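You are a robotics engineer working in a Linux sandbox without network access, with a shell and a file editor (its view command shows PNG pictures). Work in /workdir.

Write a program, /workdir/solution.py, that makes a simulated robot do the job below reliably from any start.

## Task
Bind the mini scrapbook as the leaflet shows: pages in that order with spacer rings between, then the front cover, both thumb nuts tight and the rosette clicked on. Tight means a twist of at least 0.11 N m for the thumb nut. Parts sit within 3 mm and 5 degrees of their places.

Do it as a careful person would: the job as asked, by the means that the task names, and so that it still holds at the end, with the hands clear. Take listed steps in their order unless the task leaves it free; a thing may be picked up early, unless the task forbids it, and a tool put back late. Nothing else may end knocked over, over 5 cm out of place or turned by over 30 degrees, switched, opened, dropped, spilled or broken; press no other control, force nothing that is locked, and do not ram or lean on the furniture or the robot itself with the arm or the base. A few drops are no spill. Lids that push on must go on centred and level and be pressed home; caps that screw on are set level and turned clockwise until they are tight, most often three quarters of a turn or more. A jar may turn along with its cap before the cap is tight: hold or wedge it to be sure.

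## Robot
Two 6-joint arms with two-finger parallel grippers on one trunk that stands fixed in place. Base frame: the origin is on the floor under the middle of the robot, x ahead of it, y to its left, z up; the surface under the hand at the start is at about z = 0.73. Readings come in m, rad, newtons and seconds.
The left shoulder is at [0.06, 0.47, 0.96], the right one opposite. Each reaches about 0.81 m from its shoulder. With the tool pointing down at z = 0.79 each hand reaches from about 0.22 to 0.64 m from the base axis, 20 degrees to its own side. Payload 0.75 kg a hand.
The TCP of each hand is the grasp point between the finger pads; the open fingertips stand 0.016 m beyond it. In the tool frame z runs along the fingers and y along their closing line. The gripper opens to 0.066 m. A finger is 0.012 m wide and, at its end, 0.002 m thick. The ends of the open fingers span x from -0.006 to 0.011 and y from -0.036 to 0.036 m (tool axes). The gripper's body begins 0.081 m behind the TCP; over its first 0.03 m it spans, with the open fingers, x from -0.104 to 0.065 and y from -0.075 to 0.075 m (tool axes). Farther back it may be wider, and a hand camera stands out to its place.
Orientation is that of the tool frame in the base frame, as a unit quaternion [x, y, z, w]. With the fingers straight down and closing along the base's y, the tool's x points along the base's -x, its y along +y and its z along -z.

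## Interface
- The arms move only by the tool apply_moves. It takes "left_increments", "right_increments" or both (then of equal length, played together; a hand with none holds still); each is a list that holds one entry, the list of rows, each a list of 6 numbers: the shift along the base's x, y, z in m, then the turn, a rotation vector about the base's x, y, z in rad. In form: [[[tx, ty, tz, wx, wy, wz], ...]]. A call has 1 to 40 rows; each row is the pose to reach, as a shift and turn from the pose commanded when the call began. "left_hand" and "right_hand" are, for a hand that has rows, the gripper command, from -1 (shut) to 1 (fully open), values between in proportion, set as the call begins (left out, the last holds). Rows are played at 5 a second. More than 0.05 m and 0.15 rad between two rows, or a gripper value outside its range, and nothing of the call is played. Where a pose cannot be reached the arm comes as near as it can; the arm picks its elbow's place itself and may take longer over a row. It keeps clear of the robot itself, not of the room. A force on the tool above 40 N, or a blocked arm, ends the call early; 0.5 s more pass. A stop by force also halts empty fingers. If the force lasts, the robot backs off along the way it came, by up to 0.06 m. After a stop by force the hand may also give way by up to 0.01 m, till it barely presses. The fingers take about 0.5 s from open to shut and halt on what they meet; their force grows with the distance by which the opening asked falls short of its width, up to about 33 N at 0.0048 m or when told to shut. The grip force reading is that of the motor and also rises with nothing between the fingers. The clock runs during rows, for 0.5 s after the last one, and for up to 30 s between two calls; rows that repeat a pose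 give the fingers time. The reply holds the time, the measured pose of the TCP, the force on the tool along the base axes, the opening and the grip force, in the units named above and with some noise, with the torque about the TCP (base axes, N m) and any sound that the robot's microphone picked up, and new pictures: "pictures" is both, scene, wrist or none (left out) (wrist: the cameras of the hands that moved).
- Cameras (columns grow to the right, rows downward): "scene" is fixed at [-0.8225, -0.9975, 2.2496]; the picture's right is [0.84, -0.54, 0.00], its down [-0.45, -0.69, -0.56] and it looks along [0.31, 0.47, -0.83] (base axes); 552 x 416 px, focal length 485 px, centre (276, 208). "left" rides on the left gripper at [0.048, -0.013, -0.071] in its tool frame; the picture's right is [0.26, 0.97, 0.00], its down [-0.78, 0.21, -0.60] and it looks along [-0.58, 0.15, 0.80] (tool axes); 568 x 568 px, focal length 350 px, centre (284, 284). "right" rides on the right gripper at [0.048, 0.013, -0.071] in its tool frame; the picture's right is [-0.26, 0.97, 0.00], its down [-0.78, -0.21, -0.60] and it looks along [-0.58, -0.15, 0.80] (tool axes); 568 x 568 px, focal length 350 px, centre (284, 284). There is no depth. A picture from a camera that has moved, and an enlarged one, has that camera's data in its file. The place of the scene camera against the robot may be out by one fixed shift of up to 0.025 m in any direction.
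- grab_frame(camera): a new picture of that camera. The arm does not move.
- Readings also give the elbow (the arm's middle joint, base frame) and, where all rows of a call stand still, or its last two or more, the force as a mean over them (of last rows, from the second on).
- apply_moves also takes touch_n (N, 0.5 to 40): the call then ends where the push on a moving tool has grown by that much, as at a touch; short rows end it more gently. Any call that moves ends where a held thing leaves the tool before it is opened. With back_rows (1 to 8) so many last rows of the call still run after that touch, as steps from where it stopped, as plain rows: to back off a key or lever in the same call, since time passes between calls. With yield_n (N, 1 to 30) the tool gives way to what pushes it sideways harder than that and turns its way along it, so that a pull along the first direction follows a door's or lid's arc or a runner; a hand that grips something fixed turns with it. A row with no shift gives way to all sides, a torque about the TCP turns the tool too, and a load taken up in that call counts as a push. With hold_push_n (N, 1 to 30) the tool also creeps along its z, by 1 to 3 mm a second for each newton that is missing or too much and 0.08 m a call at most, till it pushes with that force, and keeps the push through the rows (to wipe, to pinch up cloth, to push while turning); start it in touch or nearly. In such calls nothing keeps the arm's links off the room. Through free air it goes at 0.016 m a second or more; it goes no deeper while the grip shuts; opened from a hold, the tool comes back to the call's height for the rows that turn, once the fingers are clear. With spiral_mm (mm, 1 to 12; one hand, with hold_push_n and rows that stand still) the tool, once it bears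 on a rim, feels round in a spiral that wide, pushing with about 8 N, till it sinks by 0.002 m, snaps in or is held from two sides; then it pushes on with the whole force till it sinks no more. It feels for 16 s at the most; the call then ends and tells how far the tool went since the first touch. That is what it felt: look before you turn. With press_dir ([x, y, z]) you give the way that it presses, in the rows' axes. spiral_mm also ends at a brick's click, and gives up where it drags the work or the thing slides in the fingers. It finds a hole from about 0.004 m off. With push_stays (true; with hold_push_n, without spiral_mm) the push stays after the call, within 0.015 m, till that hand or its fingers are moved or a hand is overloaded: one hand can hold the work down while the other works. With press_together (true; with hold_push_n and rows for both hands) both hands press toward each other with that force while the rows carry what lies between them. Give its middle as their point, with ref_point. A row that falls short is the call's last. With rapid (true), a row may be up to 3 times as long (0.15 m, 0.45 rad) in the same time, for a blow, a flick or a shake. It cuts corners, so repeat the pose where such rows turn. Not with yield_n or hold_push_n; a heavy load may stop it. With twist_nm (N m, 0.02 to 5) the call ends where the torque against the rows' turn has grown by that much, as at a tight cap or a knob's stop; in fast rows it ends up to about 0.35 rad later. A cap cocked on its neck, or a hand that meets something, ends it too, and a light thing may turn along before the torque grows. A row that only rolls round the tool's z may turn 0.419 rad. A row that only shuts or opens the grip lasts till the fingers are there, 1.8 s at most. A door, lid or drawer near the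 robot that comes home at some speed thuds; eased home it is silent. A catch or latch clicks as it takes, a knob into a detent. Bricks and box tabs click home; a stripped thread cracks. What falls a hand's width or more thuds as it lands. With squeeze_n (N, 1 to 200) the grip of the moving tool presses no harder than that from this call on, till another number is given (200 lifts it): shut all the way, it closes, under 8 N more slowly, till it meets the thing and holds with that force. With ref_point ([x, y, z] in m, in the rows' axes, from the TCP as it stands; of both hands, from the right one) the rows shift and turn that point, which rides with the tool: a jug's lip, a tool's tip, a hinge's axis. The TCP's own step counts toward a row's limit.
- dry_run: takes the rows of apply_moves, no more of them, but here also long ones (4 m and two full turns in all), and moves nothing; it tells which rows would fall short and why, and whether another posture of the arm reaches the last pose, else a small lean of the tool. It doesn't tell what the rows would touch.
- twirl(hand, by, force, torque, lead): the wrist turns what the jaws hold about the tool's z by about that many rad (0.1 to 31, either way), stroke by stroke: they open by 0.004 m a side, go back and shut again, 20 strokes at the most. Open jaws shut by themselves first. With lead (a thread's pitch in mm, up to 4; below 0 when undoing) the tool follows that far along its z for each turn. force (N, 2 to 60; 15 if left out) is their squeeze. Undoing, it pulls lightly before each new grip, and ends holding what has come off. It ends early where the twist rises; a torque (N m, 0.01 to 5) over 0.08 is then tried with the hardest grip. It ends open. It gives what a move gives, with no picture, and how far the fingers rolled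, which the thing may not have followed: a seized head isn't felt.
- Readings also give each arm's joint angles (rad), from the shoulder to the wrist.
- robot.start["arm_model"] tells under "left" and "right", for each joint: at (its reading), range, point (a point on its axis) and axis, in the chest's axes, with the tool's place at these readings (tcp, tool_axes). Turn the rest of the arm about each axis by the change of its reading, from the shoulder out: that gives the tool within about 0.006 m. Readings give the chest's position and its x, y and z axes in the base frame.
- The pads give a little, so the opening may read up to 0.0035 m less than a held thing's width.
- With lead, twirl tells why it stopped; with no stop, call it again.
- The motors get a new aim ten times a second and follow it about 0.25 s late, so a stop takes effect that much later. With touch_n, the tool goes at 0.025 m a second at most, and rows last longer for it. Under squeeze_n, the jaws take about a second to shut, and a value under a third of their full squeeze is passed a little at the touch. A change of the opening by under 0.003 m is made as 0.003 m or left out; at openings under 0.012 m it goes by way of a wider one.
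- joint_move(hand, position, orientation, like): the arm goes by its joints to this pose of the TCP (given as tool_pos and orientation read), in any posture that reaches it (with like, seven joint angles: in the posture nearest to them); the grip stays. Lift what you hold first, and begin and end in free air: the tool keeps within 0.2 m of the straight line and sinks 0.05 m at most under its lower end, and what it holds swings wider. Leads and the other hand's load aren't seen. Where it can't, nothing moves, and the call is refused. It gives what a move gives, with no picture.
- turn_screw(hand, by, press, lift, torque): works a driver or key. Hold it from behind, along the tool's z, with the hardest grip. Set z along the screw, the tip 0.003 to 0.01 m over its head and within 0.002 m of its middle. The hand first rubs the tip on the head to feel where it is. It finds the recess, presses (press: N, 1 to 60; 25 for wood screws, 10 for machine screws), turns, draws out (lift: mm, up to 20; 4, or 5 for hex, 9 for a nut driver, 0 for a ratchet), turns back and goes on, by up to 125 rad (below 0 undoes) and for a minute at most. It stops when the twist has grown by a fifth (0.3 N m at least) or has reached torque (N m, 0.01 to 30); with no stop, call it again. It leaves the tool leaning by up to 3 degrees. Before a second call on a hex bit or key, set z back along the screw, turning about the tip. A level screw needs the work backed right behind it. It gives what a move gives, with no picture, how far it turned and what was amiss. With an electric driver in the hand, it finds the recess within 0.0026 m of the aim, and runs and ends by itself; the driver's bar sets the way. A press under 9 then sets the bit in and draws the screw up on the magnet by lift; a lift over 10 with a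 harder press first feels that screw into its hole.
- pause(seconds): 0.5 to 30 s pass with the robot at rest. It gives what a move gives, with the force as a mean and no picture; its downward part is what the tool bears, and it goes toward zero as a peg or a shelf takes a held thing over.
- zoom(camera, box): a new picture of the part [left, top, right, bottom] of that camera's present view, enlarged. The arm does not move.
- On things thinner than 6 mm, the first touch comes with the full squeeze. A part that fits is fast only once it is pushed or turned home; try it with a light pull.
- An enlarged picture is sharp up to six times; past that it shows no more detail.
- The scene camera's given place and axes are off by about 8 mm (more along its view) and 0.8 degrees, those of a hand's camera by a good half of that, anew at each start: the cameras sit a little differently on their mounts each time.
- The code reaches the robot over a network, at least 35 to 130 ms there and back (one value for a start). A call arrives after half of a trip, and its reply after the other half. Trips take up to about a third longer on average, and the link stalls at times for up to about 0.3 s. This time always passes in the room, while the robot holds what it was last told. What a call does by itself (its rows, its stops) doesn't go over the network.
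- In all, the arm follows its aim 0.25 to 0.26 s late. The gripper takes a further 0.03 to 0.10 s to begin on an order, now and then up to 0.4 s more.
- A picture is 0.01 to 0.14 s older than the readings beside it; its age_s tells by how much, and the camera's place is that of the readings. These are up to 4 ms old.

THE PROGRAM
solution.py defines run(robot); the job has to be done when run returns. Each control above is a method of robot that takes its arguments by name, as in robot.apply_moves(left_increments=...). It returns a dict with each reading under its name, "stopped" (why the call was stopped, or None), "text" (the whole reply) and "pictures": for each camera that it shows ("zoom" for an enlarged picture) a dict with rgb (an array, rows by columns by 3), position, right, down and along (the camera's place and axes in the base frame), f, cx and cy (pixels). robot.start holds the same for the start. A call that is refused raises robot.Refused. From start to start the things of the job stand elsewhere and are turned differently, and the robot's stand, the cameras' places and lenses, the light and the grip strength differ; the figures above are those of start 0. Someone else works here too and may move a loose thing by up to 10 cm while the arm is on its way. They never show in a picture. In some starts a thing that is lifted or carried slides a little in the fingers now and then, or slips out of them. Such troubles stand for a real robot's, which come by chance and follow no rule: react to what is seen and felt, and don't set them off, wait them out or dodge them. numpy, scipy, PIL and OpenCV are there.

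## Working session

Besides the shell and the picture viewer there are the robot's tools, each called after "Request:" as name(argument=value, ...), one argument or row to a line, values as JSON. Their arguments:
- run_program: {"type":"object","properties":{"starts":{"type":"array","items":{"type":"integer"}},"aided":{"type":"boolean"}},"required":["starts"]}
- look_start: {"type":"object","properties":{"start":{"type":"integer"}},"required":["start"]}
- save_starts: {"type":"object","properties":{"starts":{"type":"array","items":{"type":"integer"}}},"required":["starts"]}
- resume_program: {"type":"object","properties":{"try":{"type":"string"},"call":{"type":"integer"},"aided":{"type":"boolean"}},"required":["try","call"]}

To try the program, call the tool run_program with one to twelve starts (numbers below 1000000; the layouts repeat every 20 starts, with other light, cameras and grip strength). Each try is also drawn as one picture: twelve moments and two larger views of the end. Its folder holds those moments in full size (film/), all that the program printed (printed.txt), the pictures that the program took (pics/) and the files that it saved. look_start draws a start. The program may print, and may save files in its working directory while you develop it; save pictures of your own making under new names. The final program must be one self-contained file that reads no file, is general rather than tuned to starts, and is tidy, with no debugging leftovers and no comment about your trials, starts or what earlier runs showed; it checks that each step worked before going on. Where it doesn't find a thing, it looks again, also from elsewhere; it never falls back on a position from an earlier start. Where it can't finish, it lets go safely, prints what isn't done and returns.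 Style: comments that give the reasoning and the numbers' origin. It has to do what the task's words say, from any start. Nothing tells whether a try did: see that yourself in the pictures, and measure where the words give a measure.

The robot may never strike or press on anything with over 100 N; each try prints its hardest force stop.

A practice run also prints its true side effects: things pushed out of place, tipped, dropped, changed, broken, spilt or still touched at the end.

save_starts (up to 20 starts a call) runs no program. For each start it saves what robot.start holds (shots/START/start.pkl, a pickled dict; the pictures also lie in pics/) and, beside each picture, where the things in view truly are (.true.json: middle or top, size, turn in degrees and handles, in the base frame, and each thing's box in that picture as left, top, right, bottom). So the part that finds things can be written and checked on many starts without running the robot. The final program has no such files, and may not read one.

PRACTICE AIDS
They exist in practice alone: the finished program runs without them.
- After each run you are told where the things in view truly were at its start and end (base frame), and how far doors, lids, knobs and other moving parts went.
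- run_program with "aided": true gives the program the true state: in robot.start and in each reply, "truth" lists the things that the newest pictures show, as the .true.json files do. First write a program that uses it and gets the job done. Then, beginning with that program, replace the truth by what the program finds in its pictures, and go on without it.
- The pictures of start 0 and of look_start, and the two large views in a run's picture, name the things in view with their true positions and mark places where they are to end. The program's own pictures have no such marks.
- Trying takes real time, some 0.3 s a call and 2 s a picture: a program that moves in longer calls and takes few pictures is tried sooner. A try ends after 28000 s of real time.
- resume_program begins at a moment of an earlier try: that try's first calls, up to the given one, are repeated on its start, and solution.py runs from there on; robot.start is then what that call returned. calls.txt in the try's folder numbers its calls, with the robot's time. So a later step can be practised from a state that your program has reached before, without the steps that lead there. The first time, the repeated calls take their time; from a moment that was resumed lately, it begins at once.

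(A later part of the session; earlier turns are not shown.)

```bash
cd /workdir && cat src/a_geom.py src/d_arm.py
```

```text
from itertools import product

import cv2
import numpy as np
from scipy.ndimage import gaussian_filter1d
from scipy.spatial.transform import Rotation

# ---------------------------------------------------------------------------
# Rigid motions. Poses are 4 x 4 matrices; a twist is (shift, rotation vector).
# ---------------------------------------------------------------------------
MM = 0.001
EX, EY, EZ = np.eye(3)


def rot(vector):
    return cv2.Rodrigues(np.asarray(vector, float))[0]


def rotvec(matrix):
    return Rotation.from_matrix(matrix).as_rotvec()


def pose(shift=(0, 0, 0), turn=np.eye(3)):
    result = np.eye(4)
    result[:3, :3], result[:3, 3] = turn, shift
    return result


def inv(frame):
    return pose(-frame[:3, :3].T @ frame[:3, 3], frame[:3, :3].T)


def apply(frame, points):
    return points @ frame[:3, :3].T + frame[:3, 3]


def from_twist(twist):
    return pose(twist[:3], rot(twist[3:]))


def to_twist(frame):
    return np.r_[frame[:3, 3], rotvec(frame[:3, :3])]


def adjoint(frame):
    """Carries a twist out of the given frame into its parent."""
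    turn = frame[:3, :3]
    return np.block([[turn, np.cross(frame[:3, 3], turn.T).T], [np.zeros((3, 3)), turn]])


def flat_pose(x, y, z=0.0, yaw=0.0):
    return pose((x, y, z), rot(yaw * EZ))


def yaw_of(frame):
    return np.arctan2(frame[1, 0], frame[0, 0])


def tilt_of(frame):
    return np.arccos(np.clip(frame[2, 2], -1, 1))


def raised(frame, height):
    return pose(height * EZ) @ frame


def norm(vector):
    return float(np.linalg.norm(vector))


def level(frame):
    return flat_pose(*frame[:3, 3], yaw_of(frame))


def leaning(azimuth, lean):
    """Tool axes with a level closing line and the fingers leaning toward the azimuth."""
    return rot(azimuth * EZ) @ rot(-lean * EY) @ np.diag([-1.0, 1.0, -1.0])


# ---------------------------------------------------------------------------
# The arms
# ---------------------------------------------------------------------------
JOINTS = [0, 1, 3, 4, 5, 6]     # the third of the seven readings is a dummy
SHOULDER = 1
WRIST_TO_TCP = 0.2
OPENING = 0.066
TRAVEL = 0.105                  # TCP height at which fingers and load clear the posts by 25 mm
MAX_LEAN = np.radians(48)       # beyond this the hand's camera comes down to the table

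# The shoulder's friction grows with its load. These are the radians, per N m of load, by
# which it hangs under its command going down, and by which the command must rise to lift it.
# In between it neither sinks nor creeps up.
SAG, STICTION, NEUTRAL = 0.002, 0.0042, 0.0024
# How far the other joints trail their commands while they turn.
TRAIL = np.array([0.0027, 0.0, 0.004, 0.004, 0.004, 0.004])

# The middle of the pads 3 mm behind the fingertips, and the turn from row to row of a stroke.
PAD, SWING_STEP = np.array([3.8, 0, 12]) * MM, 0.125

# Where the hand cameras are meant to sit, in the tool's frame.
MOUNTS = {"left": pose((0.04803, -0.01275, -0.07095), rot(np.radians([-31.11, -23.95, 72.48]))),
          "right": pose((0.04803, 0.01275, -0.07095), rot(np.radians([-25.67, -33.34, 100.86])))}

# The outline of the right hand's open fingers as its camera sees it (the left is its
# mirror image): start and end in mm, and the way out of the finger.
FINGER_OUTLINE = [
    ((-1.1, 32.9, 13.0), (-9.8, 35.2, -14.1), -EX), ((-0.9, -32.0, 12.9), (-9.05, -33.6, -14.5), -EX),
    ((0.6, 32.85, 14.55), (6.6, 32.95, 14.7), EZ), ((0.6, -32.0, 14.2), (6.6, -32.05, 14.3), EZ),
    ((10.0, 33.3, 13.0), (15.8, 43.1, -13.0), EX), ((9.6, -33.4, 13.0), (15.7, -42.2, -13.6), EX),
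]

# A wedge round one finger, from the same outline: x, distance behind its pad, z.
FINGER = MM * np.array([(-1.3, 0, 15.5), (9.3, 0, 15.5), (-1.3, 2, 15.5), (9.3, 2, 15.5),
                        (-24, 0, -55), (24, 0, -55), (-24, 27, -55), (24, 27, -55)])


def hand_points(width):
    """Points on the outside of the fingers and on the face of the gripper's body."""
    fingers = [(FINGER[index] + share * (FINGER[index + 4] - FINGER[index]) + width / 2 * EY) * (1, side, 1)
               for index in range(4) for share in (0, 0.1, 0.2, 0.35, 0.5, 0.75, 1) for side in (-1, 1)]
    body = [(x, y, -0.081) for x in np.linspace(-0.104, 0.065, 10) for y in np.linspace(-0.075, 0.075, 9)]
    return np.array(fingers + body)


# How far the truth may lie from the readings (one deviation): the six joints' zeros, the
# give of four joints per N m of weight, the base's shift and tilt, the camera's mount.
ERROR_SPREAD = np.r_[0.1, [0.03] * 4, 0.06, [0.004] * 4, 0.03, 0.03, 0.004, 0.01, 0.01,
                     [0.005] * 3, [0.008] * 3]
ZEROS, GIVE, BASE_SHIFT, BASE_TILT, MOUNT = (slice(a, b) for a, b in
                                             ((0, 6), (6, 10), (10, 13), (13, 15), (15, 21)))
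# What a single look leaves unexplained: the readings' noise and the kit's own tolerances.
LOOK_NOISE = np.diag([0.2 * MM] * 3 + [0.0012] * 3)


class Kinematics:
    """One arm's chain of joints in the robot's base frame."""

    def __init__(self, start, side):
        model = start["arm_model"][side]
        chest = np.array([0.0, 0.0, round(start["chest position"][2], 2)])
        self.zero, self.limits = (np.array(model[key])[JOINTS] for key in ("at", "range"))
        self.points = np.array(model["point"])[JOINTS] + chest
        axes = np.array(model["axis"])[JOINTS]
        self.axes = axes / np.linalg.norm(axes, axis=1)[:, None]
        self.tool = pose(model["tcp"] + chest,
                         Rotation.from_matrix(np.transpose(model["tool_axes"])).as_matrix())

    def chain(self, angles):
        """The tool's pose, and each joint's axis and a point on it."""
        frame, axes, points = np.eye(4), [], []
        for axis, point, angle in zip(self.axes, self.points, angles - self.zero):
            axes.append(frame[:3, :3] @ axis)
            points.append(apply(frame, point))
            turn = rot(axis * angle)
            frame = frame @ pose(point - turn @ point, turn)
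        return frame @ self.tool, np.array(axes), np.array(points)

    def forward(self, angles):
        return self.chain(angles)[0]

    def inverse(self, goal, angles):
        angles = np.array(angles, float)
        for _ in range(60):
            tool, axes, points = self.chain(angles)
            miss = np.r_[goal[:3, 3] - tool[:3, 3], rotvec(goal[:3, :3] @ tool[:3, :3].T)]
            if np.abs(miss).max() < 1e-6:
                break
            jacobian = np.c_[np.cross(axes, tool[:3, 3] - points), axes].T
            step = np.linalg.solve(jacobian.T @ jacobian + 1e-6 * np.eye(6), jacobian.T @ miss)
            angles += step * min(1, 0.3 / np.abs(step).max())
            angles[2] = max(angles[2], 0.2)     # stay with the elbow up
        return angles

    def loads(self, angles):
        """Torques of the links' weight (about 0.9 kg each) on the four middle joints."""
        tool, axes, points = self.chain(angles)
        weights = [(1, (points[1] + points[2]) / 2), (2, (points[2] + points[4]) / 2),
                   (4, (2 * points[4] + tool[:3, 3]) / 3)]
        return np.array([sum(np.cross(at - points[joint], -9 * EZ) @ axes[joint]
                             for link, at in weights if link >= joint) for joint in (1, 2, 3, 4)])


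class Calibration:
    """Learns, from looks at the mat and the fingers, where the tool truly is."""

    def __init__(self, kinematics, side, base):
        self.kinematics, self.nominal_mount, self.nominal_base = kinematics, MOUNTS[side], base
        self.errors = np.zeros(len(ERROR_SPREAD))
        self.covariance = np.diag(ERROR_SPREAD ** 2)
        self.looks = []

    @property
    def mount(self):
        return self.nominal_mount @ from_twist(self.errors[MOUNT])

    @property
    def base(self):
        shoulder = pose(self.kinematics.points[SHOULDER])
        offset = from_twist(np.r_[self.errors[BASE_SHIFT], self.errors[BASE_TILT], 0])
        return self.nominal_base @ shoulder @ offset @ inv(shoulder)

    def offsets(self, loads):
        return self.errors[ZEROS] + np.r_[0, self.errors[GIVE] * loads, 0]

    def tool(self, angles):
        return self.base @ self.kinematics.forward(angles + self.offsets(self.kinematics.loads(angles)))

    def angles(self, goal, near):
        """The joint readings at which the tool is truly at the goal."""
        true = self.kinematics.inverse(inv(self.base) @ goal, near + self.errors[ZEROS])
        return true - self.offsets(self.kinematics.loads(true - self.errors[ZEROS]))

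    def camera(self, angles, loads):
        """The camera's pose, and its twist (own frame) for each of the errors."""
        tool, axes, points = self.kinematics.chain(angles + self.offsets(loads))
        camera = tool @ self.mount
        axes = np.vstack([axes, EX, EY])
        points = np.vstack([points, points[[SHOULDER, SHOULDER]]])
        turns = adjoint(inv(camera)) @ np.c_[np.cross(points, axes), axes].T
        shifts = adjoint(inv(camera))[:, :3]
        return self.base @ camera, np.c_[turns[:, :6], turns[:, 1:5] * loads, shifts,
                                         turns[:, 6:], np.eye(6)]

    def spread(self, angles):
        """The camera's pose and the twists (own frame) by which it may be off."""
        camera, jacobian = self.camera(angles, self.kinematics.loads(angles))
        return camera, np.linalg.cholesky(jacobian @ self.covariance @ jacobian.T + LOOK_NOISE ** 2)

    def learn(self, angles, fit):
        """Adds a fit of the mat, or with no angles one of the fingers, and solves anew."""
        seen = inv(fit.pose)
        # Neighbouring edge samples share their faults, so they count a quarter each.
        information = adjoint(seen).T @ fit.information @ adjoint(seen) / 4
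        covariance = np.linalg.inv(information + np.eye(6)) + LOOK_NOISE ** 2
        loads = None if angles is None else self.kinematics.loads(angles)
        self.looks.append((angles, loads, seen, np.linalg.inv(np.linalg.cholesky(covariance))))
        for _ in range(3):
            normal, pull = np.diag(ERROR_SPREAD ** -2.0), self.errors / ERROR_SPREAD ** 2
            for look in self.looks:
                miss, jacobian = self.residual(*look)
                # One look that disagrees with the others loses its say.
                weight = 1 if look is self.looks[-1] and len(self.looks) < 8 else 1 / (1 + miss @ miss / 40)
                normal, pull = normal + weight * jacobian.T @ jacobian, pull + weight * jacobian.T @ miss
            self.covariance = np.linalg.inv(normal)
            self.errors = self.errors - self.covariance @ pull

    def residual(self, angles, loads, seen, whiten):
        if angles is None:
            camera, jacobian = self.mount, np.eye(len(self.errors))[MOUNT]
        else:
            camera, jacobian = self.camera(angles, loads)
        return whiten @ to_twist(inv(seen) @ camera), whiten @ jacobian


class Arm:
    def __init__(self, robot, side):
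        self.robot, self.side = robot, side
        self.sign = 1 if side == "left" else -1
        self.kinematics = Kinematics(robot.start, side)
        self.calibration = Calibration(self.kinematics, side, pose(-MAT_HEIGHT * EZ))
        self.read(robot.start)
        self.goal = self.angles.copy()      # the readings that were last asked for
        self.command = self.angles.copy()   # what was sent to get them
        self.rising = False
        self.grey = None
        self.lens = self.view(robot.start["pictures"][side])
        self.parked = False
        self.load, self.held = None, None   # the thing in the hand, and its pose in the tool
        self.heard = ""

    def read(self, reply):
        self.reply = reply
        tool = pose(reply[self.side + "_tool_pos"],
                    Rotation.from_quat(reply[self.side + "_orientation"]).as_matrix())
        # The tool's pose is read more finely than the joints, so the angles come from it.
        self.angles = self.kinematics.inverse(tool, np.array(reply[self.side + "_joint angles"])[JOINTS])
        self.width = reply[self.side + "_gripper_width"]
        self.force = np.array(reply[self.side + "_ft_force"])
        # Only the light roll joint bears the twist about the fingers, so it reads best.
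        self.twist = -tool[:3, 2] @ reply[self.side + "_moment"]

    def take_over(self):
        """Rows count from the last command. That is unknown at first and after a stop,
        so one is given outright, which keeps the arm where it is."""
        self.goal, self.rising = self.angles, False
        self.command = self.angles - SAG * self.kinematics.loads(self.angles)[0] * np.eye(6)[SHOULDER]
        tool = self.kinematics.forward(self.command)
        try:
            self.read(self.robot.joint_move(
                hand=self.side, position=tool[:3, 3].tolist(),
                orientation=Rotation.from_matrix(tool[:3, :3]).as_quat().tolist(),
                like=np.insert(self.command, 2, 0).tolist()))
        except self.robot.Refused:
            self.command = self.angles

    @property
    def tool(self):
        return self.calibration.tool(self.angles)

    @property
    def aim(self):
        return self.calibration.tool(self.goal)

    @property
    def camera(self):
        return self.tool @ self.calibration.mount

    @property
    def shoulder(self):
        return apply(self.calibration.base, self.kinematics.points[SHOULDER])

    @property
    def holding(self):
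        """The pads give by up to 3.5 mm; a thing that has turned in them reads otherwise."""
        return self.load is not None and -4.5 * MM < self.width - self.load.width < 2 * MM

    def reaches(self, tool, slack=0.0):
        """The straight arm has 0.606 m to the wrist and wavers, so it is stretched that
        far only where the hand already leans a lot."""
        reach = min(0.565 + 0.04 * (np.pi - tilt_of(tool)) + slack, 0.599)
        return norm(apply(tool, -WRIST_TO_TCP * EZ) - self.shoulder) <= reach

    def can_take(self, tool):
        """Whether the joints have that pose, with room to steer."""
        if not self.reaches(tool) or not self.reaches(raised(tool, TRAVEL - tool[2, 3])):
            return False
        angles = self.calibration.angles(tool, np.array([self.bearing(tool[:3, 3]), 0.5, 1.3, 0, 1.2, 0]))
        low, high = self.kinematics.limits.T
        return (np.abs(to_twist(inv(tool) @ self.calibration.tool(angles))).max() < 0.002
                and (angles > low + 0.04).all() and (angles < high - 0.04).all() and angles[4] > 0.25)

    def bearing(self, point):
        x, y, _ = point - self.shoulder
        return np.arctan2(y, x)

    def send(self, commands, width=None, **options):
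        """Plays joint commands as rows, split where the interface's limits ask for it."""
        longest = 0.92 * np.array([0.05, 0.15]) * (3 if options.get("rapid") else 1)
        if width is not None:
            options[self.side + "_hand"] = float(np.clip(2 * width / OPENING - 1, -1, 1))
        steps = [self.command]
        for command in commands:
            change = to_twist(inv(self.kinematics.forward(steps[-1])) @ self.kinematics.forward(command))
            count = 1 + int(max(norm(change[:3]) / longest[0], norm(change[3:]) / longest[1]))
            steps += list(np.linspace(steps[-1], command, count + 1)[1:])
        for first in range(1, len(steps), 40):
            chunk = steps[first:first + 40]
            origin = self.kinematics.forward(self.command)
            rows = [[*(tool[:3, 3] - origin[:3, 3]), *rotvec(tool[:3, :3] @ origin[:3, :3].T)]
                    for tool in map(self.kinematics.forward, chunk)]
            options[self.side + "_increments"] = [np.array(rows).tolist()]
            self.read(self.robot.apply_moves(**options))
            self.command, self.parked = chunk[-1], False
            self.heard += self.reply["text"]
            if self.reply["stopped"] or "out of reach" in self.reply["text"]:
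                self.take_over()
                return False
        return True

    def follow(self, tools, **options):
        """Moves through true poses of the tool, allowing for the joints' lag."""
        commands = []
        for tool in tools:
            goal = self.calibration.angles(tool, self.goal)
            if abs(goal[SHOULDER] - self.goal[SHOULDER]) > 0.002:
                self.rising = goal[SHOULDER] < self.goal[SHOULDER]
            self.goal = goal
            sag = (SAG + STICTION * self.rising) * self.kinematics.loads(goal)[0]
            commands.append(goal - sag * np.eye(6)[SHOULDER])
        return self.send(commands, **options)

    def path(self, *stops, step=0.03):
        """Poses from the last aim through the stops. The wrist goes in straight lines,
        which keeps it within reach, and the fingertips' height changes evenly."""
        tools, start = [], self.aim
        for stop in stops:
            turn = rotvec(stop[:3, :3] @ start[:3, :3].T)
            wrists = [apply(end, -WRIST_TO_TCP * EZ) for end in (start, stop)]
            count = 1 + int(max(norm(stop[:3, 3] - start[:3, 3]) / step, norm(turn) / 0.11))
            for share in np.arange(1, count + 1) / count:
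                axes = rot(share * turn) @ start[:3, :3]
                at = wrists[0] + share * (wrists[1] - wrists[0]) + WRIST_TO_TCP * axes[:, 2]
                at[2] = start[2, 3] + share * (stop[2, 3] - start[2, 3])
                tools.append(pose(at, axes))
            start = stop
        return tools

    def move(self, *stops, step=0.03, rest=1, **options):
        return self.follow(self.path(*stops, step=step) + [stops[-1]] * rest, **options)

    def steer(self, point, drop, shift=np.zeros(3), yaw=0.0, **options):
        """One step down. The wrist alone makes the sideways shift of a point of the tool,
        since the big joints stick for several millimetres; it tilts 0.3 degrees per mm."""
        calibration = self.calibration
        command = calibration.angles(raised(calibration.tool(self.command), -drop), self.command)
        tool, axes, points = self.kinematics.chain(self.angles + calibration.errors[ZEROS])
        turn = calibration.base[:3, :3].T
        effect = np.c_[np.cross(axes, apply(tool, point) - points) @ turn[:, :2], axes @ turn[:, 2]]
        command[3:] += np.linalg.lstsq(effect[3:].T, np.r_[shift[:2], yaw], rcond=0.02)[0]
        rows = 1 + int(abs(drop) / (4 * MM))
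        done = self.send(np.linspace(self.command, command, rows + 1)[1:], **options)
        self.goal, self.rising = self.angles, False
        return done

    def miss(self, goal, point):
        """How far a point of the tool is from where the goal has it, and the turn about z."""
        tool = self.tool
        return apply(tool, point) - apply(goal, point), rotvec(tool[:3, :3] @ goal[:3, :3].T)[2]

    def descend(self, goal, point, clearance, tolerance, play=0.05, stride=12 * MM):
        """Brings a point of the tool down through free air to `clearance` over its goal.

        The shoulder has 25 mm of play when it reverses, so the hand only goes down. It
        wavers by 0.7 mm on the way, and more after steering, so it steers by the mean of
        its misses. False if it ends over 1 mm beyond the tolerance.
        """
        mean, count = np.zeros(2), 0
        for _ in range(16):
            shift, yaw = self.miss(goal, point)
            trace('desc', shift, yaw, self)
            mean, count = (count * mean + shift[:2]) / (count + 1), min(count + 1, 2)
            left = shift[2] - clearance
            centred = norm(mean) < tolerance + 0.02 * max(left, 0) and abs(yaw) < play
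            if left < (MM if centred else -1.5 * MM):
                break
            if centred:
                moved = self.steer(point, np.clip(0.7 * left, 1.2 * MM, stride))
            else:
                moved = self.steer(point, np.clip(0.35 * left, 0, stride / 2), -0.85 * mean, -0.7 * yaw)
                mean, count = 0.15 * mean, 0.4
            if not moved:
                return False
        return norm(mean) < tolerance + MM and left < 3 * MM

    def sink(self, goal, point, preload, step):
        """Goes on straight down to the goal; False if something holds the tool up.

        The arm is a spring of about 0.6 N per mm, so the lead of the command, which stops
        growing at `preload`, sets the push.
        """
        lead = 0.0
        for _ in range(20):
            shift, yaw = self.miss(goal, point)
            trace('sink %.1f' % (lead * 1000), shift, yaw, self)
            drop = np.clip(0.75 * shift[2], 1.5 * MM, step)
            if shift[2] < 0.8 * MM or lead > preload or not self.steer(point, drop):
                break
            lead = max(0.9 * lead + drop - (shift[2] - self.miss(goal, point)[0][2]), 0)
        return shift[2] < 0.8 * MM

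    def set_width(self, width, **options):
        """A row that stands still lasts until the fingers are there."""
        self.send([self.command] * 2, width, **options)
        self.goal = self.angles

    def swing(self, centre, steps):
        """Joint readings that turn the jaws clockwise about the upright through `centre`,
        by up to so many steps on either side of the arm's bearing.

        The hand has to lean to reach the posts, so the wrist goes round as well. It leans up
        to 11 degrees more at the stroke's ends, which keeps the sticky shoulder still; the
        pads pivot on the nut by that much.
        """
        leans, stroke = np.linspace(-0.1, 0.7, 17), {}
        for way in (1, -1):
            for count in range(steps + 1):
                azimuth = self.bearing(centre) + way * count * SWING_STEP
                tools = [(pose(centre, leaning(azimuth, lean)) @ pose(-PAD), lean) for lean in leans]
                options = np.array([(*self.calibration.angles(tool, self.angles), lean)
                                    for tool, lean in tools if self.reaches(tool, slack=1)]).reshape(-1, 7)
                # The more the hand leans, the farther back the shoulder stands.
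                back = np.maximum.accumulate(self.angles[SHOULDER] - options[:, SHOULDER])
                if not len(back) or count and back[-1] < 0:
                    break
                *stroke[-way * count], lean = (np.interp(0, back, joint) for joint in options.T)
                if way == 1 and count == 0:
                    leans = np.linspace(lean - 0.03, lean + 0.19, 6)
        return np.array([stroke[count] for count in sorted(stroke)])

    def sweep(self, stroke, shoulder, width, **options):
        """Works the jaws and then plays a stroke, with the shoulder's command held."""
        commands = stroke + TRAIL * np.sign(np.diff(stroke, axis=0, prepend=[self.angles]))
        commands[:, SHOULDER] = shoulder
        done = self.send([self.command] * 2 + list(commands), width, **options)
        self.goal = self.angles
        return done

    def picture(self, points=None):
        """The hand camera's view, enlarged round the given points if that gains anything."""
        if points is not None:
            pixels = self.lens.project(apply(inv(self.camera), points))
            low, high = pixels.min(0).clip(0), np.minimum(pixels.max(0), self.lens.size)
            # Enlarging shows no more detail past six times.
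            side = int(max((high - low).max() + 40, self.lens.size[0] / 6))
            if side < 0.7 * self.lens.size[0]:
                left, top = ((low + high - side) / 2).clip(0, self.lens.size - side).astype(int).tolist()
                reply = self.robot.zoom(camera=self.side, box=[left, top, left + side, top + side])
                return self.view(reply["pictures"]["zoom"])
        return self.view(self.robot.grab_frame(camera=self.side)["pictures"][self.side])

    def view(self, picture):
        if self.grey is None:
            self.grey = mat_colour(picture["rgb"])
        view = View(picture, self.grey)
        margin = 1.2 * MM + 1.5 * np.sqrt(np.diag(self.calibration.covariance)[MOUNT][:3].max())
        for side in (-1, 1):
            corners = np.array([(x + (margin if x > 0 else -margin),
                                 side * (self.width / 2 + y + (margin if y else -margin)),
                                 z + margin * (z > 0)) for x, y, z in FINGER])
            view.hide(apply(inv(self.calibration.mount), corners))
        return view

    def fit_fingers(self, views):
        """Fits the open fingers in the mean of several views, where all else blurs away."""
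        view = View({"rgb": np.mean([view.rgb for view in views], 0), "f": views[0].focal,
                     "cx": views[0].centre[0] + 0.5, "cy": views[0].centre[1] + 0.5}, self.grey)
        mirror = np.array([1, -self.sign, 1]) * MM
        samples = np.concatenate([segment(start * mirror, end * mirror, out, -0.7 * BRIGHTNESS, MM)
                                  for start, end, out in FINGER_OUTLINE])
        mount = self.calibration.mount
        # The mount may be 10 mm off, which is 40 pixels.
        return Fit(view, lambda eye: samples, inv(mount), adjoint(mount) * ERROR_SPREAD[MOUNT],
                   (60, 40, 20, 10, 5, 3))

    def fit_mat(self, view, things):
        camera, spread = self.calibration.spread(self.angles)
        # Three deviations of the view's middle, in pixels, set how far the search goes.
        distance = camera[2, 3] / max(-camera[2, 2], 0.5)
        doubt = 3 * view.focal * norm(spread[:2] / distance + spread[[4, 3]] * [[1], [-1]])
        reaches = [reach for reach in (20, 14, 10, 7, 5) if reach < 1.5 * doubt] + [4, 3]
        return Fit(view, lambda eye: visible_edges(things, eye), inv(camera),
                   adjoint(camera) @ spread * 2, reaches)
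```

```bash
cd /workdir && cat src/b_vision.py src/c_find.py
```

```text
# ---------------------------------------------------------------------------
# The kit. Everything is told in the mat's frame: origin at the middle of its top,
# y along its length, z up. Sizes were measured in pictures of the kit.
# ---------------------------------------------------------------------------
MAT_HEIGHT = 0.748
MAT_HALF = np.array([0.153, 0.389])
MAT_THICKNESS = 0.018
GRID = 0.025
JIG = np.array([0.045, -0.005, 0.0])
SHEET_HALF_WIDTH, SHEET, RING = 0.029, 0.003, 0.006
HOLES = np.array([[-0.019, 0.056, 0.0], [0.019, 0.056, 0.0]])
POST_RADIUS, POST_TOP = 0.0025, 0.060
STUD, STUD_RADIUS, STUD_HEIGHT = np.array([0.0, -0.048, SHEET]), 0.0022, 0.004
SHEET_STANDS = [(x, y) for y in (-0.2, 0.19) for x in (-0.1, 0.0, 0.1)]
RING_STANDS = [(x, y) for y in (-0.32, 0.32) for x in (-0.1, -0.05, 0.0, 0.05, 0.1)]
SHEET_STAND_HEIGHT, RING_STAND_HEIGHT = 0.007, 0.006

# The leaflet's order, from the back cover up.
PAGE_ORDER = ("pink", "yellow", "green", "blue", "purple")
SHEET_COLOURS = PAGE_ORDER + ("teal",)

# Hues as (log R/G, log B/G) against the grey mat, which cancels light and colour cast.
HUES = {
    "wood": (0.19, -0.29), "yellow": (0.19, -0.80), "blue": (-0.29, 0.28),
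    "teal": (-0.39, -0.06), "pink": (0.42, 0.04), "purple": (0.27, 0.37),
    "green": (-0.28, -0.41), "red": (0.69, -0.01),
}


def hue_filter(colour):
    """RGB weights that give 0 on anything grey, shadows included, and 1 on this colour."""
    rgb = np.exp([HUES[colour][0], 0.0, HUES[colour][1]])
    weights = (rgb - rgb.mean()) / rgb.max()
    return weights / (weights @ weights)


BRIGHTNESS = np.full(3, 0.5)
ANY_CHANGE = np.zeros(3)
FILTERS = {colour: hue_filter(colour) for colour in HUES}

# One sample of an edge: its middle, its extent, the way out of the body, the RGB
# weights that fall across it, how far it is trusted, and whether it is a thin dark line.
EDGE = np.dtype([("at", float, 3), ("along", float, 3), ("out", float, 3),
                 ("filter", float, 3), ("trust", float), ("line", bool)])


def edge_samples(at, along, out, weights=ANY_CHANGE, trust=1.0, line=False):
    samples = np.zeros(len(at), EDGE)
    for field, value in zip(EDGE.names, (at, along, out, weights, trust, line)):
        samples[field] = value
    return samples


def segment(start, end, out, weights=ANY_CHANGE, step=0.005, **more):
    start, end = np.asarray(start, float), np.asarray(end, float)
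    count = max(1, round(norm(end - start) / step))
    share = 0.04 + 0.92 * (np.arange(count) + 0.5) / count
    return edge_samples(start + np.outer(share, end - start), 0.9 * (end - start) / count,
                        out, weights, **more)


def circle(centre, radius, weights=ANY_CHANGE, count=24, **more):
    angle = (np.arange(count) + 0.5) * 2 * np.pi / count
    out = np.c_[np.cos(angle), np.sin(angle), np.zeros(count)]
    return edge_samples(centre + radius * out, np.cross(EZ, out) * 2.5 * radius / count,
                        out, weights, **more)


def facing(samples, eye):
    return ((eye - samples["at"]) * samples["out"]).sum(1) > 0


def near_side(samples, eye):
    return samples[facing(samples, eye)]


def far_side(samples, eye):
    return samples[~facing(samples, eye)]


def rectangle(low, high, height, weights):
    (x0, y0), (x1, y1) = low[:2], high[:2]
    corners = np.array([[x0, y0, height], [x1, y0, height], [x1, y1, height], [x0, y1, height]])
    return np.concatenate([segment(corners[i], corners[(i + 1) % 4], out, weights)
                           for i, out in enumerate((-EY, EX, EY, -EX))])


def top_rim(samples, eye):
    """A rim that faces the camera only borders the body's own side, so it counts less."""
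    samples["trust"][facing(samples, eye)] = 0.3
    return samples


def flanks(foot, radius, height, eye, step=0.002):
    """The two outlines of an upright cylinder."""
    toward = (eye - foot) * [1, 1, 0]
    distance = max(norm(toward), 1.01 * radius)
    toward, share = toward / distance, radius / distance
    outs = [share * toward + side * np.sqrt(1 - share ** 2) * np.cross(EZ, toward)
            for side in (-1, 1)]
    return np.concatenate([segment(foot + radius * out, foot + radius * out + height * EZ,
                                   out, step=step) for out in outs])


def pin(top, radius, length, eye):
    """A post's or the stud's end, whose chamfer takes 1 mm off the radius."""
    return np.concatenate([flanks(top - length * EZ, radius, length - 1.5 * MM, eye, 1.2 * MM),
                           circle(top, radius - MM, count=12)])


def box(centre, half_x, half_y, bottom, top):
    x, y = centre[:2]
    return np.array([(x - half_x, y - half_y, bottom), (x + half_x, y + half_y, top)])


class Thing:
    """A body with its origin at the middle of its underside; no place means not known."""
    boxes = ()
    roughness = 0.8 * MM

    def __init__(self, name, colour, place=None):
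        self.name, self.colour, self.place = name, colour, place
        self.filter = FILTERS[colour]

    def corners(self, place):
        return apply(place, np.array([*product(*self.boxes[0].T)]))

    def distance(self, points):
        """From each of the points, which are given in the mat's frame."""
        local = apply(inv(self.place), points)
        return np.min([np.linalg.norm(np.maximum(low - local, local - high).clip(0), axis=-1)
                       for low, high in self.boxes], axis=0)


class Mat(Thing):
    """The mat with its grid, the jig's four blocks and the stands."""

    def __init__(self):
        super().__init__("mat", "wood", np.eye(4))
        self.blocks = [box(JIG + way * np.array(at), *half, 0, 0.009) for way in (-1, 1) for at, half in
                       (((0.0345, 0, 0), (0.0045, 0.0106)), ((0, 0.073, 0), (0.0234, 0.0045)))]
        self.boxes = (self.blocks + [box(at, 0.004, 0.004, 0, RING_STAND_HEIGHT) for at in RING_STANDS]
                      + [box((x, y + bar), 0.02, 0.004, 0, SHEET_STAND_HEIGHT)
                         for x, y in SHEET_STANDS for bar in (-0.0275, 0.037)])
        faint = dict(step=0.0125, trust=0.7, line=True)
        self.grid = np.concatenate(
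            [segment((x, -0.4, 0), (x, 0.4, 0), EX, **faint) for x in GRID * np.arange(-5, 6)]
            + [segment((-0.16, y, 0), (0.16, y, 0), EY, **faint) for y in GRID * np.arange(-15, 16)])

    def edges(self, eye):
        parts = [self.grid]
        for low, high in self.blocks:
            parts += [far_side(rectangle(low, high, high[2], self.filter), eye),
                      near_side(rectangle(low, high, 0.0, self.filter), eye)]
        return np.concatenate(parts)


class BackCover(Thing):
    """Lies loose in the jig, with about 1 mm of play, and bears the two posts."""

    def __init__(self):
        super().__init__("back cover", "teal", pose(JIG))
        self.boxes = [box((0, 0), 0.0285, 0.0672, 0, SHEET)]
        self.boxes += [box(hole, 0.001, 0.001, 0, POST_TOP - MM) for hole in HOLES]

    def edges(self, eye):
        return np.concatenate([pin(hole + POST_TOP * EZ, POST_RADIUS, 0.018, eye) for hole in HOLES])


class Part(Thing):
    """A thing to be put on the book: its `key` point goes over a pin's tip, `lead_in` above
    its seat, and once it has sunk by `entry` it is surely on the pin."""
    carrier, slot, lead_in = None, None, None
    entry = 5 * MM

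    def assign(self, carrier, slot, tip):
        self.carrier, self.slot, self.lead_in = carrier, pose(slot), tip - slot[2]
        return self

    @property
    def seat(self):
        return self.carrier.place @ self.slot

    def grip(self, sign, lean):
        """The tool's pose in the part's frame; the fingertips end `depth` under the pads'
        point. The tips are 10 mm wide and lie 3.5 mm to one side of the tool's axis."""
        point, azimuth = self.hold(sign)
        pad = np.array([3.5 * MM, 0, 16 * MM - (self.depth - 6.5 * MM * np.sin(lean)) / np.cos(lean)])
        return pose(point, leaning(azimuth, lean)) @ pose(-pad)


class Sheet(Part):
    """A page or the front cover: 3 mm board with two holes; a page bears a photo 6 mm high."""
    turns = np.radians(np.arange(0, 360, 6))
    width, opening, squeeze = 2 * SHEET_HALF_WIDTH, 0.066, 20
    key, depth = HOLES.mean(0), 5 * MM

    def __init__(self, colour):
        self.is_cover = colour == "teal"
        super().__init__("front cover" if self.is_cover else colour + " page", colour)
        self.boxes = [box((0, 0), SHEET_HALF_WIDTH, 0.0675, 0, SHEET)]
        if not self.is_cover:
            self.boxes = [box((0, 0.005), SHEET_HALF_WIDTH, 0.0625, 0, SHEET),
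                          box((0, -0.0255), 0.02, 0.026, SHEET, SHEET + RING)]

    def hold(self, sign):
        """Edge to edge near the holes, and for the right hand just clear of the jig's blocks."""
        return np.array([0, 0.05 if sign > 0 else 0.034, SHEET / 2]), -sign * np.pi / 2

    def edges(self, eye):
        parts = [top_rim(rectangle(*self.boxes[0], SHEET, self.filter), eye)]
        parts += [circle(hole + SHEET * EZ, 0.0032, count=12) for hole in HOLES]
        if self.is_cover:
            parts.append(pin(STUD + STUD_HEIGHT * EZ, STUD_RADIUS, STUD_HEIGHT, eye))
        return np.concatenate(parts)

    def footprint(self, points):
        """Weights for its colour in a plan view: plain round the holes, none around it."""
        low, high = self.boxes[0][:, :2]
        outside = np.maximum(low - points, points - high).max(-1)
        picture = (np.abs(points[..., 0]) < 0.02) & (np.abs(points[..., 1] + 0.025 * (not self.is_cover)) < 0.03)
        inner = ((outside < 0) & ~picture) * (1.0 + (points[..., 1] > 0.045))
        outer = (outside > 0) & (outside < 0.012)
        return inner / inner.sum() - outer / outer.sum()


class Disc(Part):
    """A short upright cylinder with a hole, whose side runs from `foot` to `top`."""
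    turns = (0.0,)
    key = np.zeros(3)

    def __init__(self, name, colour, place=None):
        super().__init__(name, colour, place)
        self.width = 2 * self.radius
        self.opening = self.width + 0.02
        self.boxes = [box((0, 0), 0.7 * self.radius, 0.7 * self.radius, self.foot, self.top - 0.2 * MM)]

    def hold(self, sign):
        return (self.foot + self.top) / 2 * EZ, 0.0

    def edges(self, eye):
        return np.concatenate([
            circle(self.top * EZ, self.radius), circle(self.top * EZ, self.bore, count=12),
            flanks(self.foot * EZ, self.radius, self.top - self.foot, eye),
            near_side(circle(self.foot * EZ, self.radius, trust=0.3), eye)])

    def footprint(self, points):
        away = np.linalg.norm(points, axis=-1) - self.radius
        inner, outer = away < -MM, (away > 4 * MM) & (away < 9 * MM)
        return inner / inner.sum() - 0.7 * outer / outer.sum()


class Ring(Disc):
    radius, foot, top, bore = 0.0075, 0.0, RING, 0.003
    depth, squeeze = 5 * MM, 30

    def __init__(self, place):
        super().__init__("spacer ring", "wood", place)


class Nut(Disc):
    """A 16-sided brass nut on a collar 3 mm high."""
    radius, foot, top, bore = 0.0089, 0.003, 0.011, 0.0027
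    depth, squeeze, entry = 5 * MM, 30, 3.5 * MM

    def __init__(self):
        super().__init__("thumb nut", "yellow")


class Rosette(Disc):
    """A rose on a brass socket; its ragged outline averages to a circle 12 mm up."""
    radius, foot, top = 0.0145, 0.006, 0.014
    depth, squeeze, entry = 7 * MM, 30, 2 * MM
    roughness = 6 * MM

    def __init__(self):
        super().__init__("rosette", "red")

    def edges(self, eye):
        return circle(0.012 * EZ, self.radius, self.filter, 48)


def visible_edges(things, eye, others=()):
    """The things' edge samples in the mat's frame, less those that any body hides."""
    parts = []
    for thing in things:
        samples = thing.edges(apply(inv(thing.place), eye))
        samples["at"] = apply(thing.place, samples["at"])
        for field in ("along", "out"):
            samples[field] = samples[field] @ thing.place[:3, :3].T
        parts.append(samples)
    samples = np.concatenate(parts)
    # Grid lines are so faint that they need 4 mm of clear mat around them.
    margin = np.where(samples["line"], 0.004, -0.0002)[:, None]
    seen = np.ones(len(samples), bool)
    for thing in (*things, *others):
        local = inv(thing.place)
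        start = apply(local, samples["at"])
        ray = apply(local, eye) - start + 1e-9
        for low, high in thing.boxes:
            one, two = (low - margin - start) / ray, (high + margin - start) / ray
            enter, leave = np.minimum(one, two).max(1), np.maximum(one, two).min(1)
            seen &= ~((enter < leave) & (leave > 1e-3) & (enter < 1))
    return samples[seen]


# ---------------------------------------------------------------------------
# Pictures
# ---------------------------------------------------------------------------
def sample(image, pixels):
    """Bilinear values at pixels of any shape (OpenCV wants a map under 32768 wide)."""
    flat = pixels.reshape(-1, 2).astype(np.float32)
    padded = np.vstack([flat, np.zeros((1000 - len(flat) % 1000, 2), np.float32)])
    values = cv2.remap(image, padded.reshape(-1, 1000, 2), None, cv2.INTER_LINEAR)
    depth = image.shape[2:]
    return values.reshape(-1, *depth)[:len(flat)].reshape(*pixels.shape[:-1], *depth)


def mat_colour(rgb):
    """The commonest bluish grey of a picture that is mostly mat."""
    pixels = rgb[::2, ::2].reshape(-1, 3).astype(float)
    pixels = pixels[pixels.sum(1) > 170]
    hue = np.log((pixels[:, [0, 2]] + 1) / (pixels[:, [1]] + 1))
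    counts, reds, blues = np.histogram2d(*hue.T, bins=25, range=[[-0.17, 0.08], [0.02, 0.27]])
    i, j = np.unravel_index(cv2.GaussianBlur(counts, (0, 0), 1).argmax(), counts.shape)
    near = np.abs(hue - [reds[i], blues[j]]).max(1) < 0.03
    return np.median(pixels[near] if near.any() else pixels, 0)


class View:
    """A picture, with its colours told against the mat's."""

    def __init__(self, picture, grey):
        self.rgb = picture["rgb"]
        self.focal = picture["f"]
        self.centre = np.array([picture["cx"], picture["cy"]]) - 0.5
        self.size = np.array(self.rgb.shape[1::-1])
        self.image = (self.rgb / grey).astype(np.float32)
        self.fingers = np.zeros(self.rgb.shape[:2], np.float32)

    def hide(self, corners):
        """Marks the outline of a convex body, given in the camera's frame, as finger."""
        hull = cv2.convexHull(self.project(corners).clip(-30000, 30000).astype(np.int32))
        cv2.fillConvexPoly(self.fingers, hull, 1.0)

    def project(self, points):
        """Pixels of points in the camera's frame; those behind it land far outside."""
        return points[..., :2] / np.maximum(points[..., 2:], 1e-4) * self.focal + self.centre

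    def inside(self, pixels, border=0):
        return ((pixels > border) & (pixels < self.size - 1 - border)).all(-1)

    def mask(self, colour):
        logs = np.log(cv2.GaussianBlur(self.image, (0, 0), 1) + 0.01)
        hue, wanted = logs[..., [0, 2]] - logs[..., [1]], np.array(HUES[colour])
        strength = hue @ wanted / (wanted @ wanted)
        off = np.linalg.norm(hue - strength[..., None] * wanted, axis=-1)
        return ((strength > 0.45) & (strength < 1.6) & (off < 0.09)
                & (logs.max(2) > -1.0)).astype(np.float32)

    def plan(self, image, camera, points):
        """The image's values at points of the mat's frame."""
        return sample(image, self.project(apply(inv(camera), points)).clip(-9, 9999))

    def match(self, samples, to_camera, reach):
        """Searches across each edge sample, `reach` pixels either way, for its step.

        Gives the places found, the normals in the picture and the strengths (0: none).
        """
        def pixels(offset):
            return self.project(apply(to_camera, samples["at"] + offset))

        middle = pixels(0)
        along = pixels(samples["along"] / 2) - pixels(-samples["along"] / 2)
        normal = along[:, ::-1] * [1, -1] / (np.linalg.norm(along, axis=1)[:, None] + 1e-9)
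        normal *= np.sign(((pixels(samples["out"] * 1e-4) - middle) * normal).sum(1))[:, None]
        across = np.arange(-reach - 4, reach + 4.01, 0.5)
        lengthwise = np.linspace(-0.45, 0.45, 7)
        profile = sample(self.image, middle[:, None, None]
                         + across[:, None, None] * normal[:, None, None]
                         + lengthwise[:, None] * along[:, None, None]).mean(2)
        # Both responses are scaled to about 1 on a clean edge or line.
        response = -6 * gaussian_filter1d((profile * samples["filter"][:, None]).sum(2), 1.6, order=1)
        light = profile.mean(2).clip(0.05)
        valley = 240 * gaussian_filter1d(light, 2.4, order=2) / light.mean(1, keepdims=True).clip(0.2)
        coloured = np.abs(profile / light[..., None] - 1).max((1, 2)) > 0.1
        valley[coloured | (np.abs(valley).max(1) > 2.5)] = 0
        # Where the ground may have any colour, any change counts; logarithms even out the shade.
        change = gaussian_filter1d(np.log(profile + 0.12), 1.8, axis=1, order=1)
        change = 9 * np.linalg.norm(change - 0.5 * change.mean(2, keepdims=True), axis=2)
        response = np.where(samples["filter"].any(1)[:, None], response, change)
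        response = np.where(samples["line"][:, None], valley, response)
        before, here, after = response[:, 7:-9], response[:, 8:-8], response[:, 9:-7]
        score = np.minimum(here, 1) * np.exp(-0.85 * (across[8:-8] / reach) ** 2)
        score[(here <= before) | (here < after) | (here < 0.12)] = 0
        best = np.arange(len(samples)), score.argmax(1)
        bend = np.minimum(before[best] - 2 * here[best] + after[best], -1e-9)
        offset = across[8:-8][best[1]] + (0.25 * (before[best] - after[best]) / bend).clip(-0.5, 0.5)
        return middle + offset[:, None] * normal, normal, np.where(score[best] > 0, here[best], 0)


class Fit:
    """Fits a body's pose in the camera's frame to the edges in a view.

    `edges(eye)` gives the body's edge samples in its own frame. The columns of `spread`
    are the twists, in that frame, by which the guess may be off (one deviation each).
    `support` is the share of the edges in view that were found where the fit puts them.
    """

    def __init__(self, view, edges, guess, spread, reaches, start=(0, 0)):
        amount = np.r_[start, np.zeros(4)]
        self.pose, self.support, self.count = guess @ from_twist(spread @ amount), 0.0, 0
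        self.information = np.zeros((6, 6))
        for reach in reaches:
            samples = edges(inv(self.pose)[:3, 3])
            pixels = view.project(apply(self.pose, samples["at"]))
            usable = view.inside(pixels, 6) & (sample(view.fingers, pixels.clip(-9, 9999)) < 0.01)
            if reach > 6:
                usable &= ~samples["line"]
            samples = samples[usable]
            if len(samples) < 6:
                return
            found, normal, strength = view.match(samples, self.pose, reach)
            weight = samples["trust"] * np.minimum(strength / 0.6, 1) / 0.5 ** 2
            for scale in (0.4, 0.3, 0.2, 0.15, 0.15):
                points = apply(self.pose, samples["at"])
                miss = ((view.project(points) - found) * normal).sum(1)
                slope = np.c_[normal, -(normal * points[:, :2]).sum(1) / points[:, 2]]
                slope = (slope * view.focal / points[:, 2:]) @ self.pose[:3, :3]
                jacobian = np.c_[slope, np.cross(samples["at"], slope)]
                weighted = jacobian.T * weight / (1 + (miss / (scale * reach)) ** 2)
                self.information = weighted @ jacobian
                amount -= np.linalg.solve(
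                    spread.T @ self.information @ spread + np.eye(len(amount)),
                    spread.T @ weighted @ miss + amount)
                self.pose = guess @ from_twist(spread @ amount)
            good = (strength > 0) & (np.abs(miss) < 0.35 * reach)
            firm = samples["trust"] * ~samples["line"]
            self.support, self.count = firm @ good / max(firm.sum(), 1), int(good.sum())


def plan_points(low, high, height, step):
    """A level grid of points; rows run along x and columns along y."""
    xs, ys = (np.arange(a, b, step) for a, b in zip(low, high))
    return np.stack(np.meshgrid(xs, ys, [height], indexing="ij"), -1)[:, :, 0]


def blob_response(mask, size, border, step):
    """1 where the mask fills a box of that size and none of the border round it."""
    inner, outer = (2 * np.round(np.array(box)[::-1] / step / 2).astype(int) + 1
                    for box in (size, np.add(size, 2 * border)))
    within, around = (cv2.boxFilter(mask, -1, tuple(box), normalize=False) for box in (inner, outer))
    return within / inner.prod() - (around - within) / (outer.prod() - inner.prod())


def find_mat(view, camera):
    """The mat's pose in the frame that `camera` is given in, good to about 5 mm.

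    Slides the pattern of the stands and the jig over a plan view of the picture.
    """
    step = 0.003
    points = plan_points((0.0, -0.8), (0.9, 0.8), MAT_HEIGHT + 0.008, step)
    sheets = {colour: blob_response(view.plan(view.mask(colour), camera, points),
                                    (0.058, 0.128), 0.018, step) for colour in SHEET_COLOURS}
    any_sheet = np.max(list(sheets.values()), 0)
    rings = blob_response(view.plan(view.mask("wood"), camera, points), (0.018, 0.018), 0.009, step)
    pattern = ([(any_sheet, stand) for stand in SHEET_STANDS] + [(sheets["teal"], JIG[:2])]
               + [(0.3 * rings, stand) for stand in RING_STANDS])
    best = -np.inf, None
    for yaw in np.radians(np.arange(-20, 21, 2)):
        score = 0
        for response, (x, y) in pattern:
            rows, columns, _ = rot(yaw * EZ) @ (x, y, 0) / step
            score += cv2.warpAffine(response, np.array([[1, 0, -columns], [0, 1, -rows]]),
                                    response.shape[::-1])
        if score.max() > best[0]:
            x, y, _ = points.reshape(-1, 3)[score.argmax()]
            best = score.max(), flat_pose(x, y, MAT_HEIGHT, yaw)
    return best[1]


def sheets_on_stands(view, camera):
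    """The places of the sheets that this view shows lying on stands, by their colours."""
    masks = {colour: view.mask(colour) for colour in SHEET_COLOURS}
    places = {}
    for x, y in SHEET_STANDS:
        points = plan_points((x - 0.025, y - 0.05), (x + 0.025, y + 0.06), 0.01, 0.002)
        shares = {colour: view.plan(mask, camera, points).mean() for colour, mask in masks.items()}
        colour = max(shares, key=shares.get)
        if shares[colour] > 0.2:
            places[colour] = flat_pose(x, y, SHEET_STAND_HEIGHT)
    return places


def likely_places(view, camera, thing):
    """Level poses at which the thing's colour and footprint show, the likeliest first."""
    step, height = thing.width / 20 + 0.5 * MM, thing.boxes[0][:, 2].mean()
    points = plan_points(-MAT_HALF - 0.03, MAT_HALF + 0.03, height, step)
    seen = view.plan(view.mask(thing.colour), camera, points)
    half = step * int((np.abs(thing.boxes[0]).max() + 0.025) / step)
    around = plan_points((-half, -half), (half + step / 2,) * 2, 0.0, step)
    best, turns = np.zeros(seen.shape), np.zeros(seen.shape)
    for turn in thing.turns:
        response = cv2.filter2D(seen, -1, thing.footprint((around @ rot(turn * EZ))[..., :2]))
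        turns[response > best] = turn
        best = np.maximum(best, response)
    size = 2 * int(thing.width / step / 2) + 1
    peaks = (best > 0.2) & (best == cv2.dilate(best, np.ones((size, size))))
    return [flat_pose(*points[peaks][index, :2], 0.0, turns[peaks][index])
            for index in np.argsort(-best[peaks])]


STARTS = sorted(((i, j) for i in range(-2, 3) for j in range(-2, 3)), key=norm)[:21]


def locate(view, camera, thing, others, doubt):
    """Fits a thing near its place, and gives the pose and the share of its edges found.

    The columns of `doubt` are twists in the thing's frame, one deviation each. A wide
    search would latch on to other edges, so narrow ones start out along the first two.
    """
    scale = view.focal / norm(apply(thing.place, thing.boxes[0].mean(0)) - camera[:3, 3])
    last = max(3, scale * thing.roughness)
    first = max(0.8 * scale * norm(doubt[:3, 0]), 1.5 * last)
    reaches = np.geomspace(first, last, 3 + int(np.log(first / last) / 0.5))
    best = -1, thing.place
    for start in STARTS:
        fit = Fit(view, lambda eye: visible_edges([thing], eye, others), inv(camera),
                  adjoint(thing.place) @ doubt, reaches, start)
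        support = fit.support * min(fit.count / 16, 1)
        if support > best[0] + 0.03:
            best = support, camera @ fit.pose @ thing.place
        if support > 0.85:
            break
    return best[::-1]


def doubts(shifts, turns):
    """Independent deviations along and about the three axes, from mm and degrees."""
    return np.diag(np.r_[np.multiply(shifts, MM), np.radians(turns)])
```

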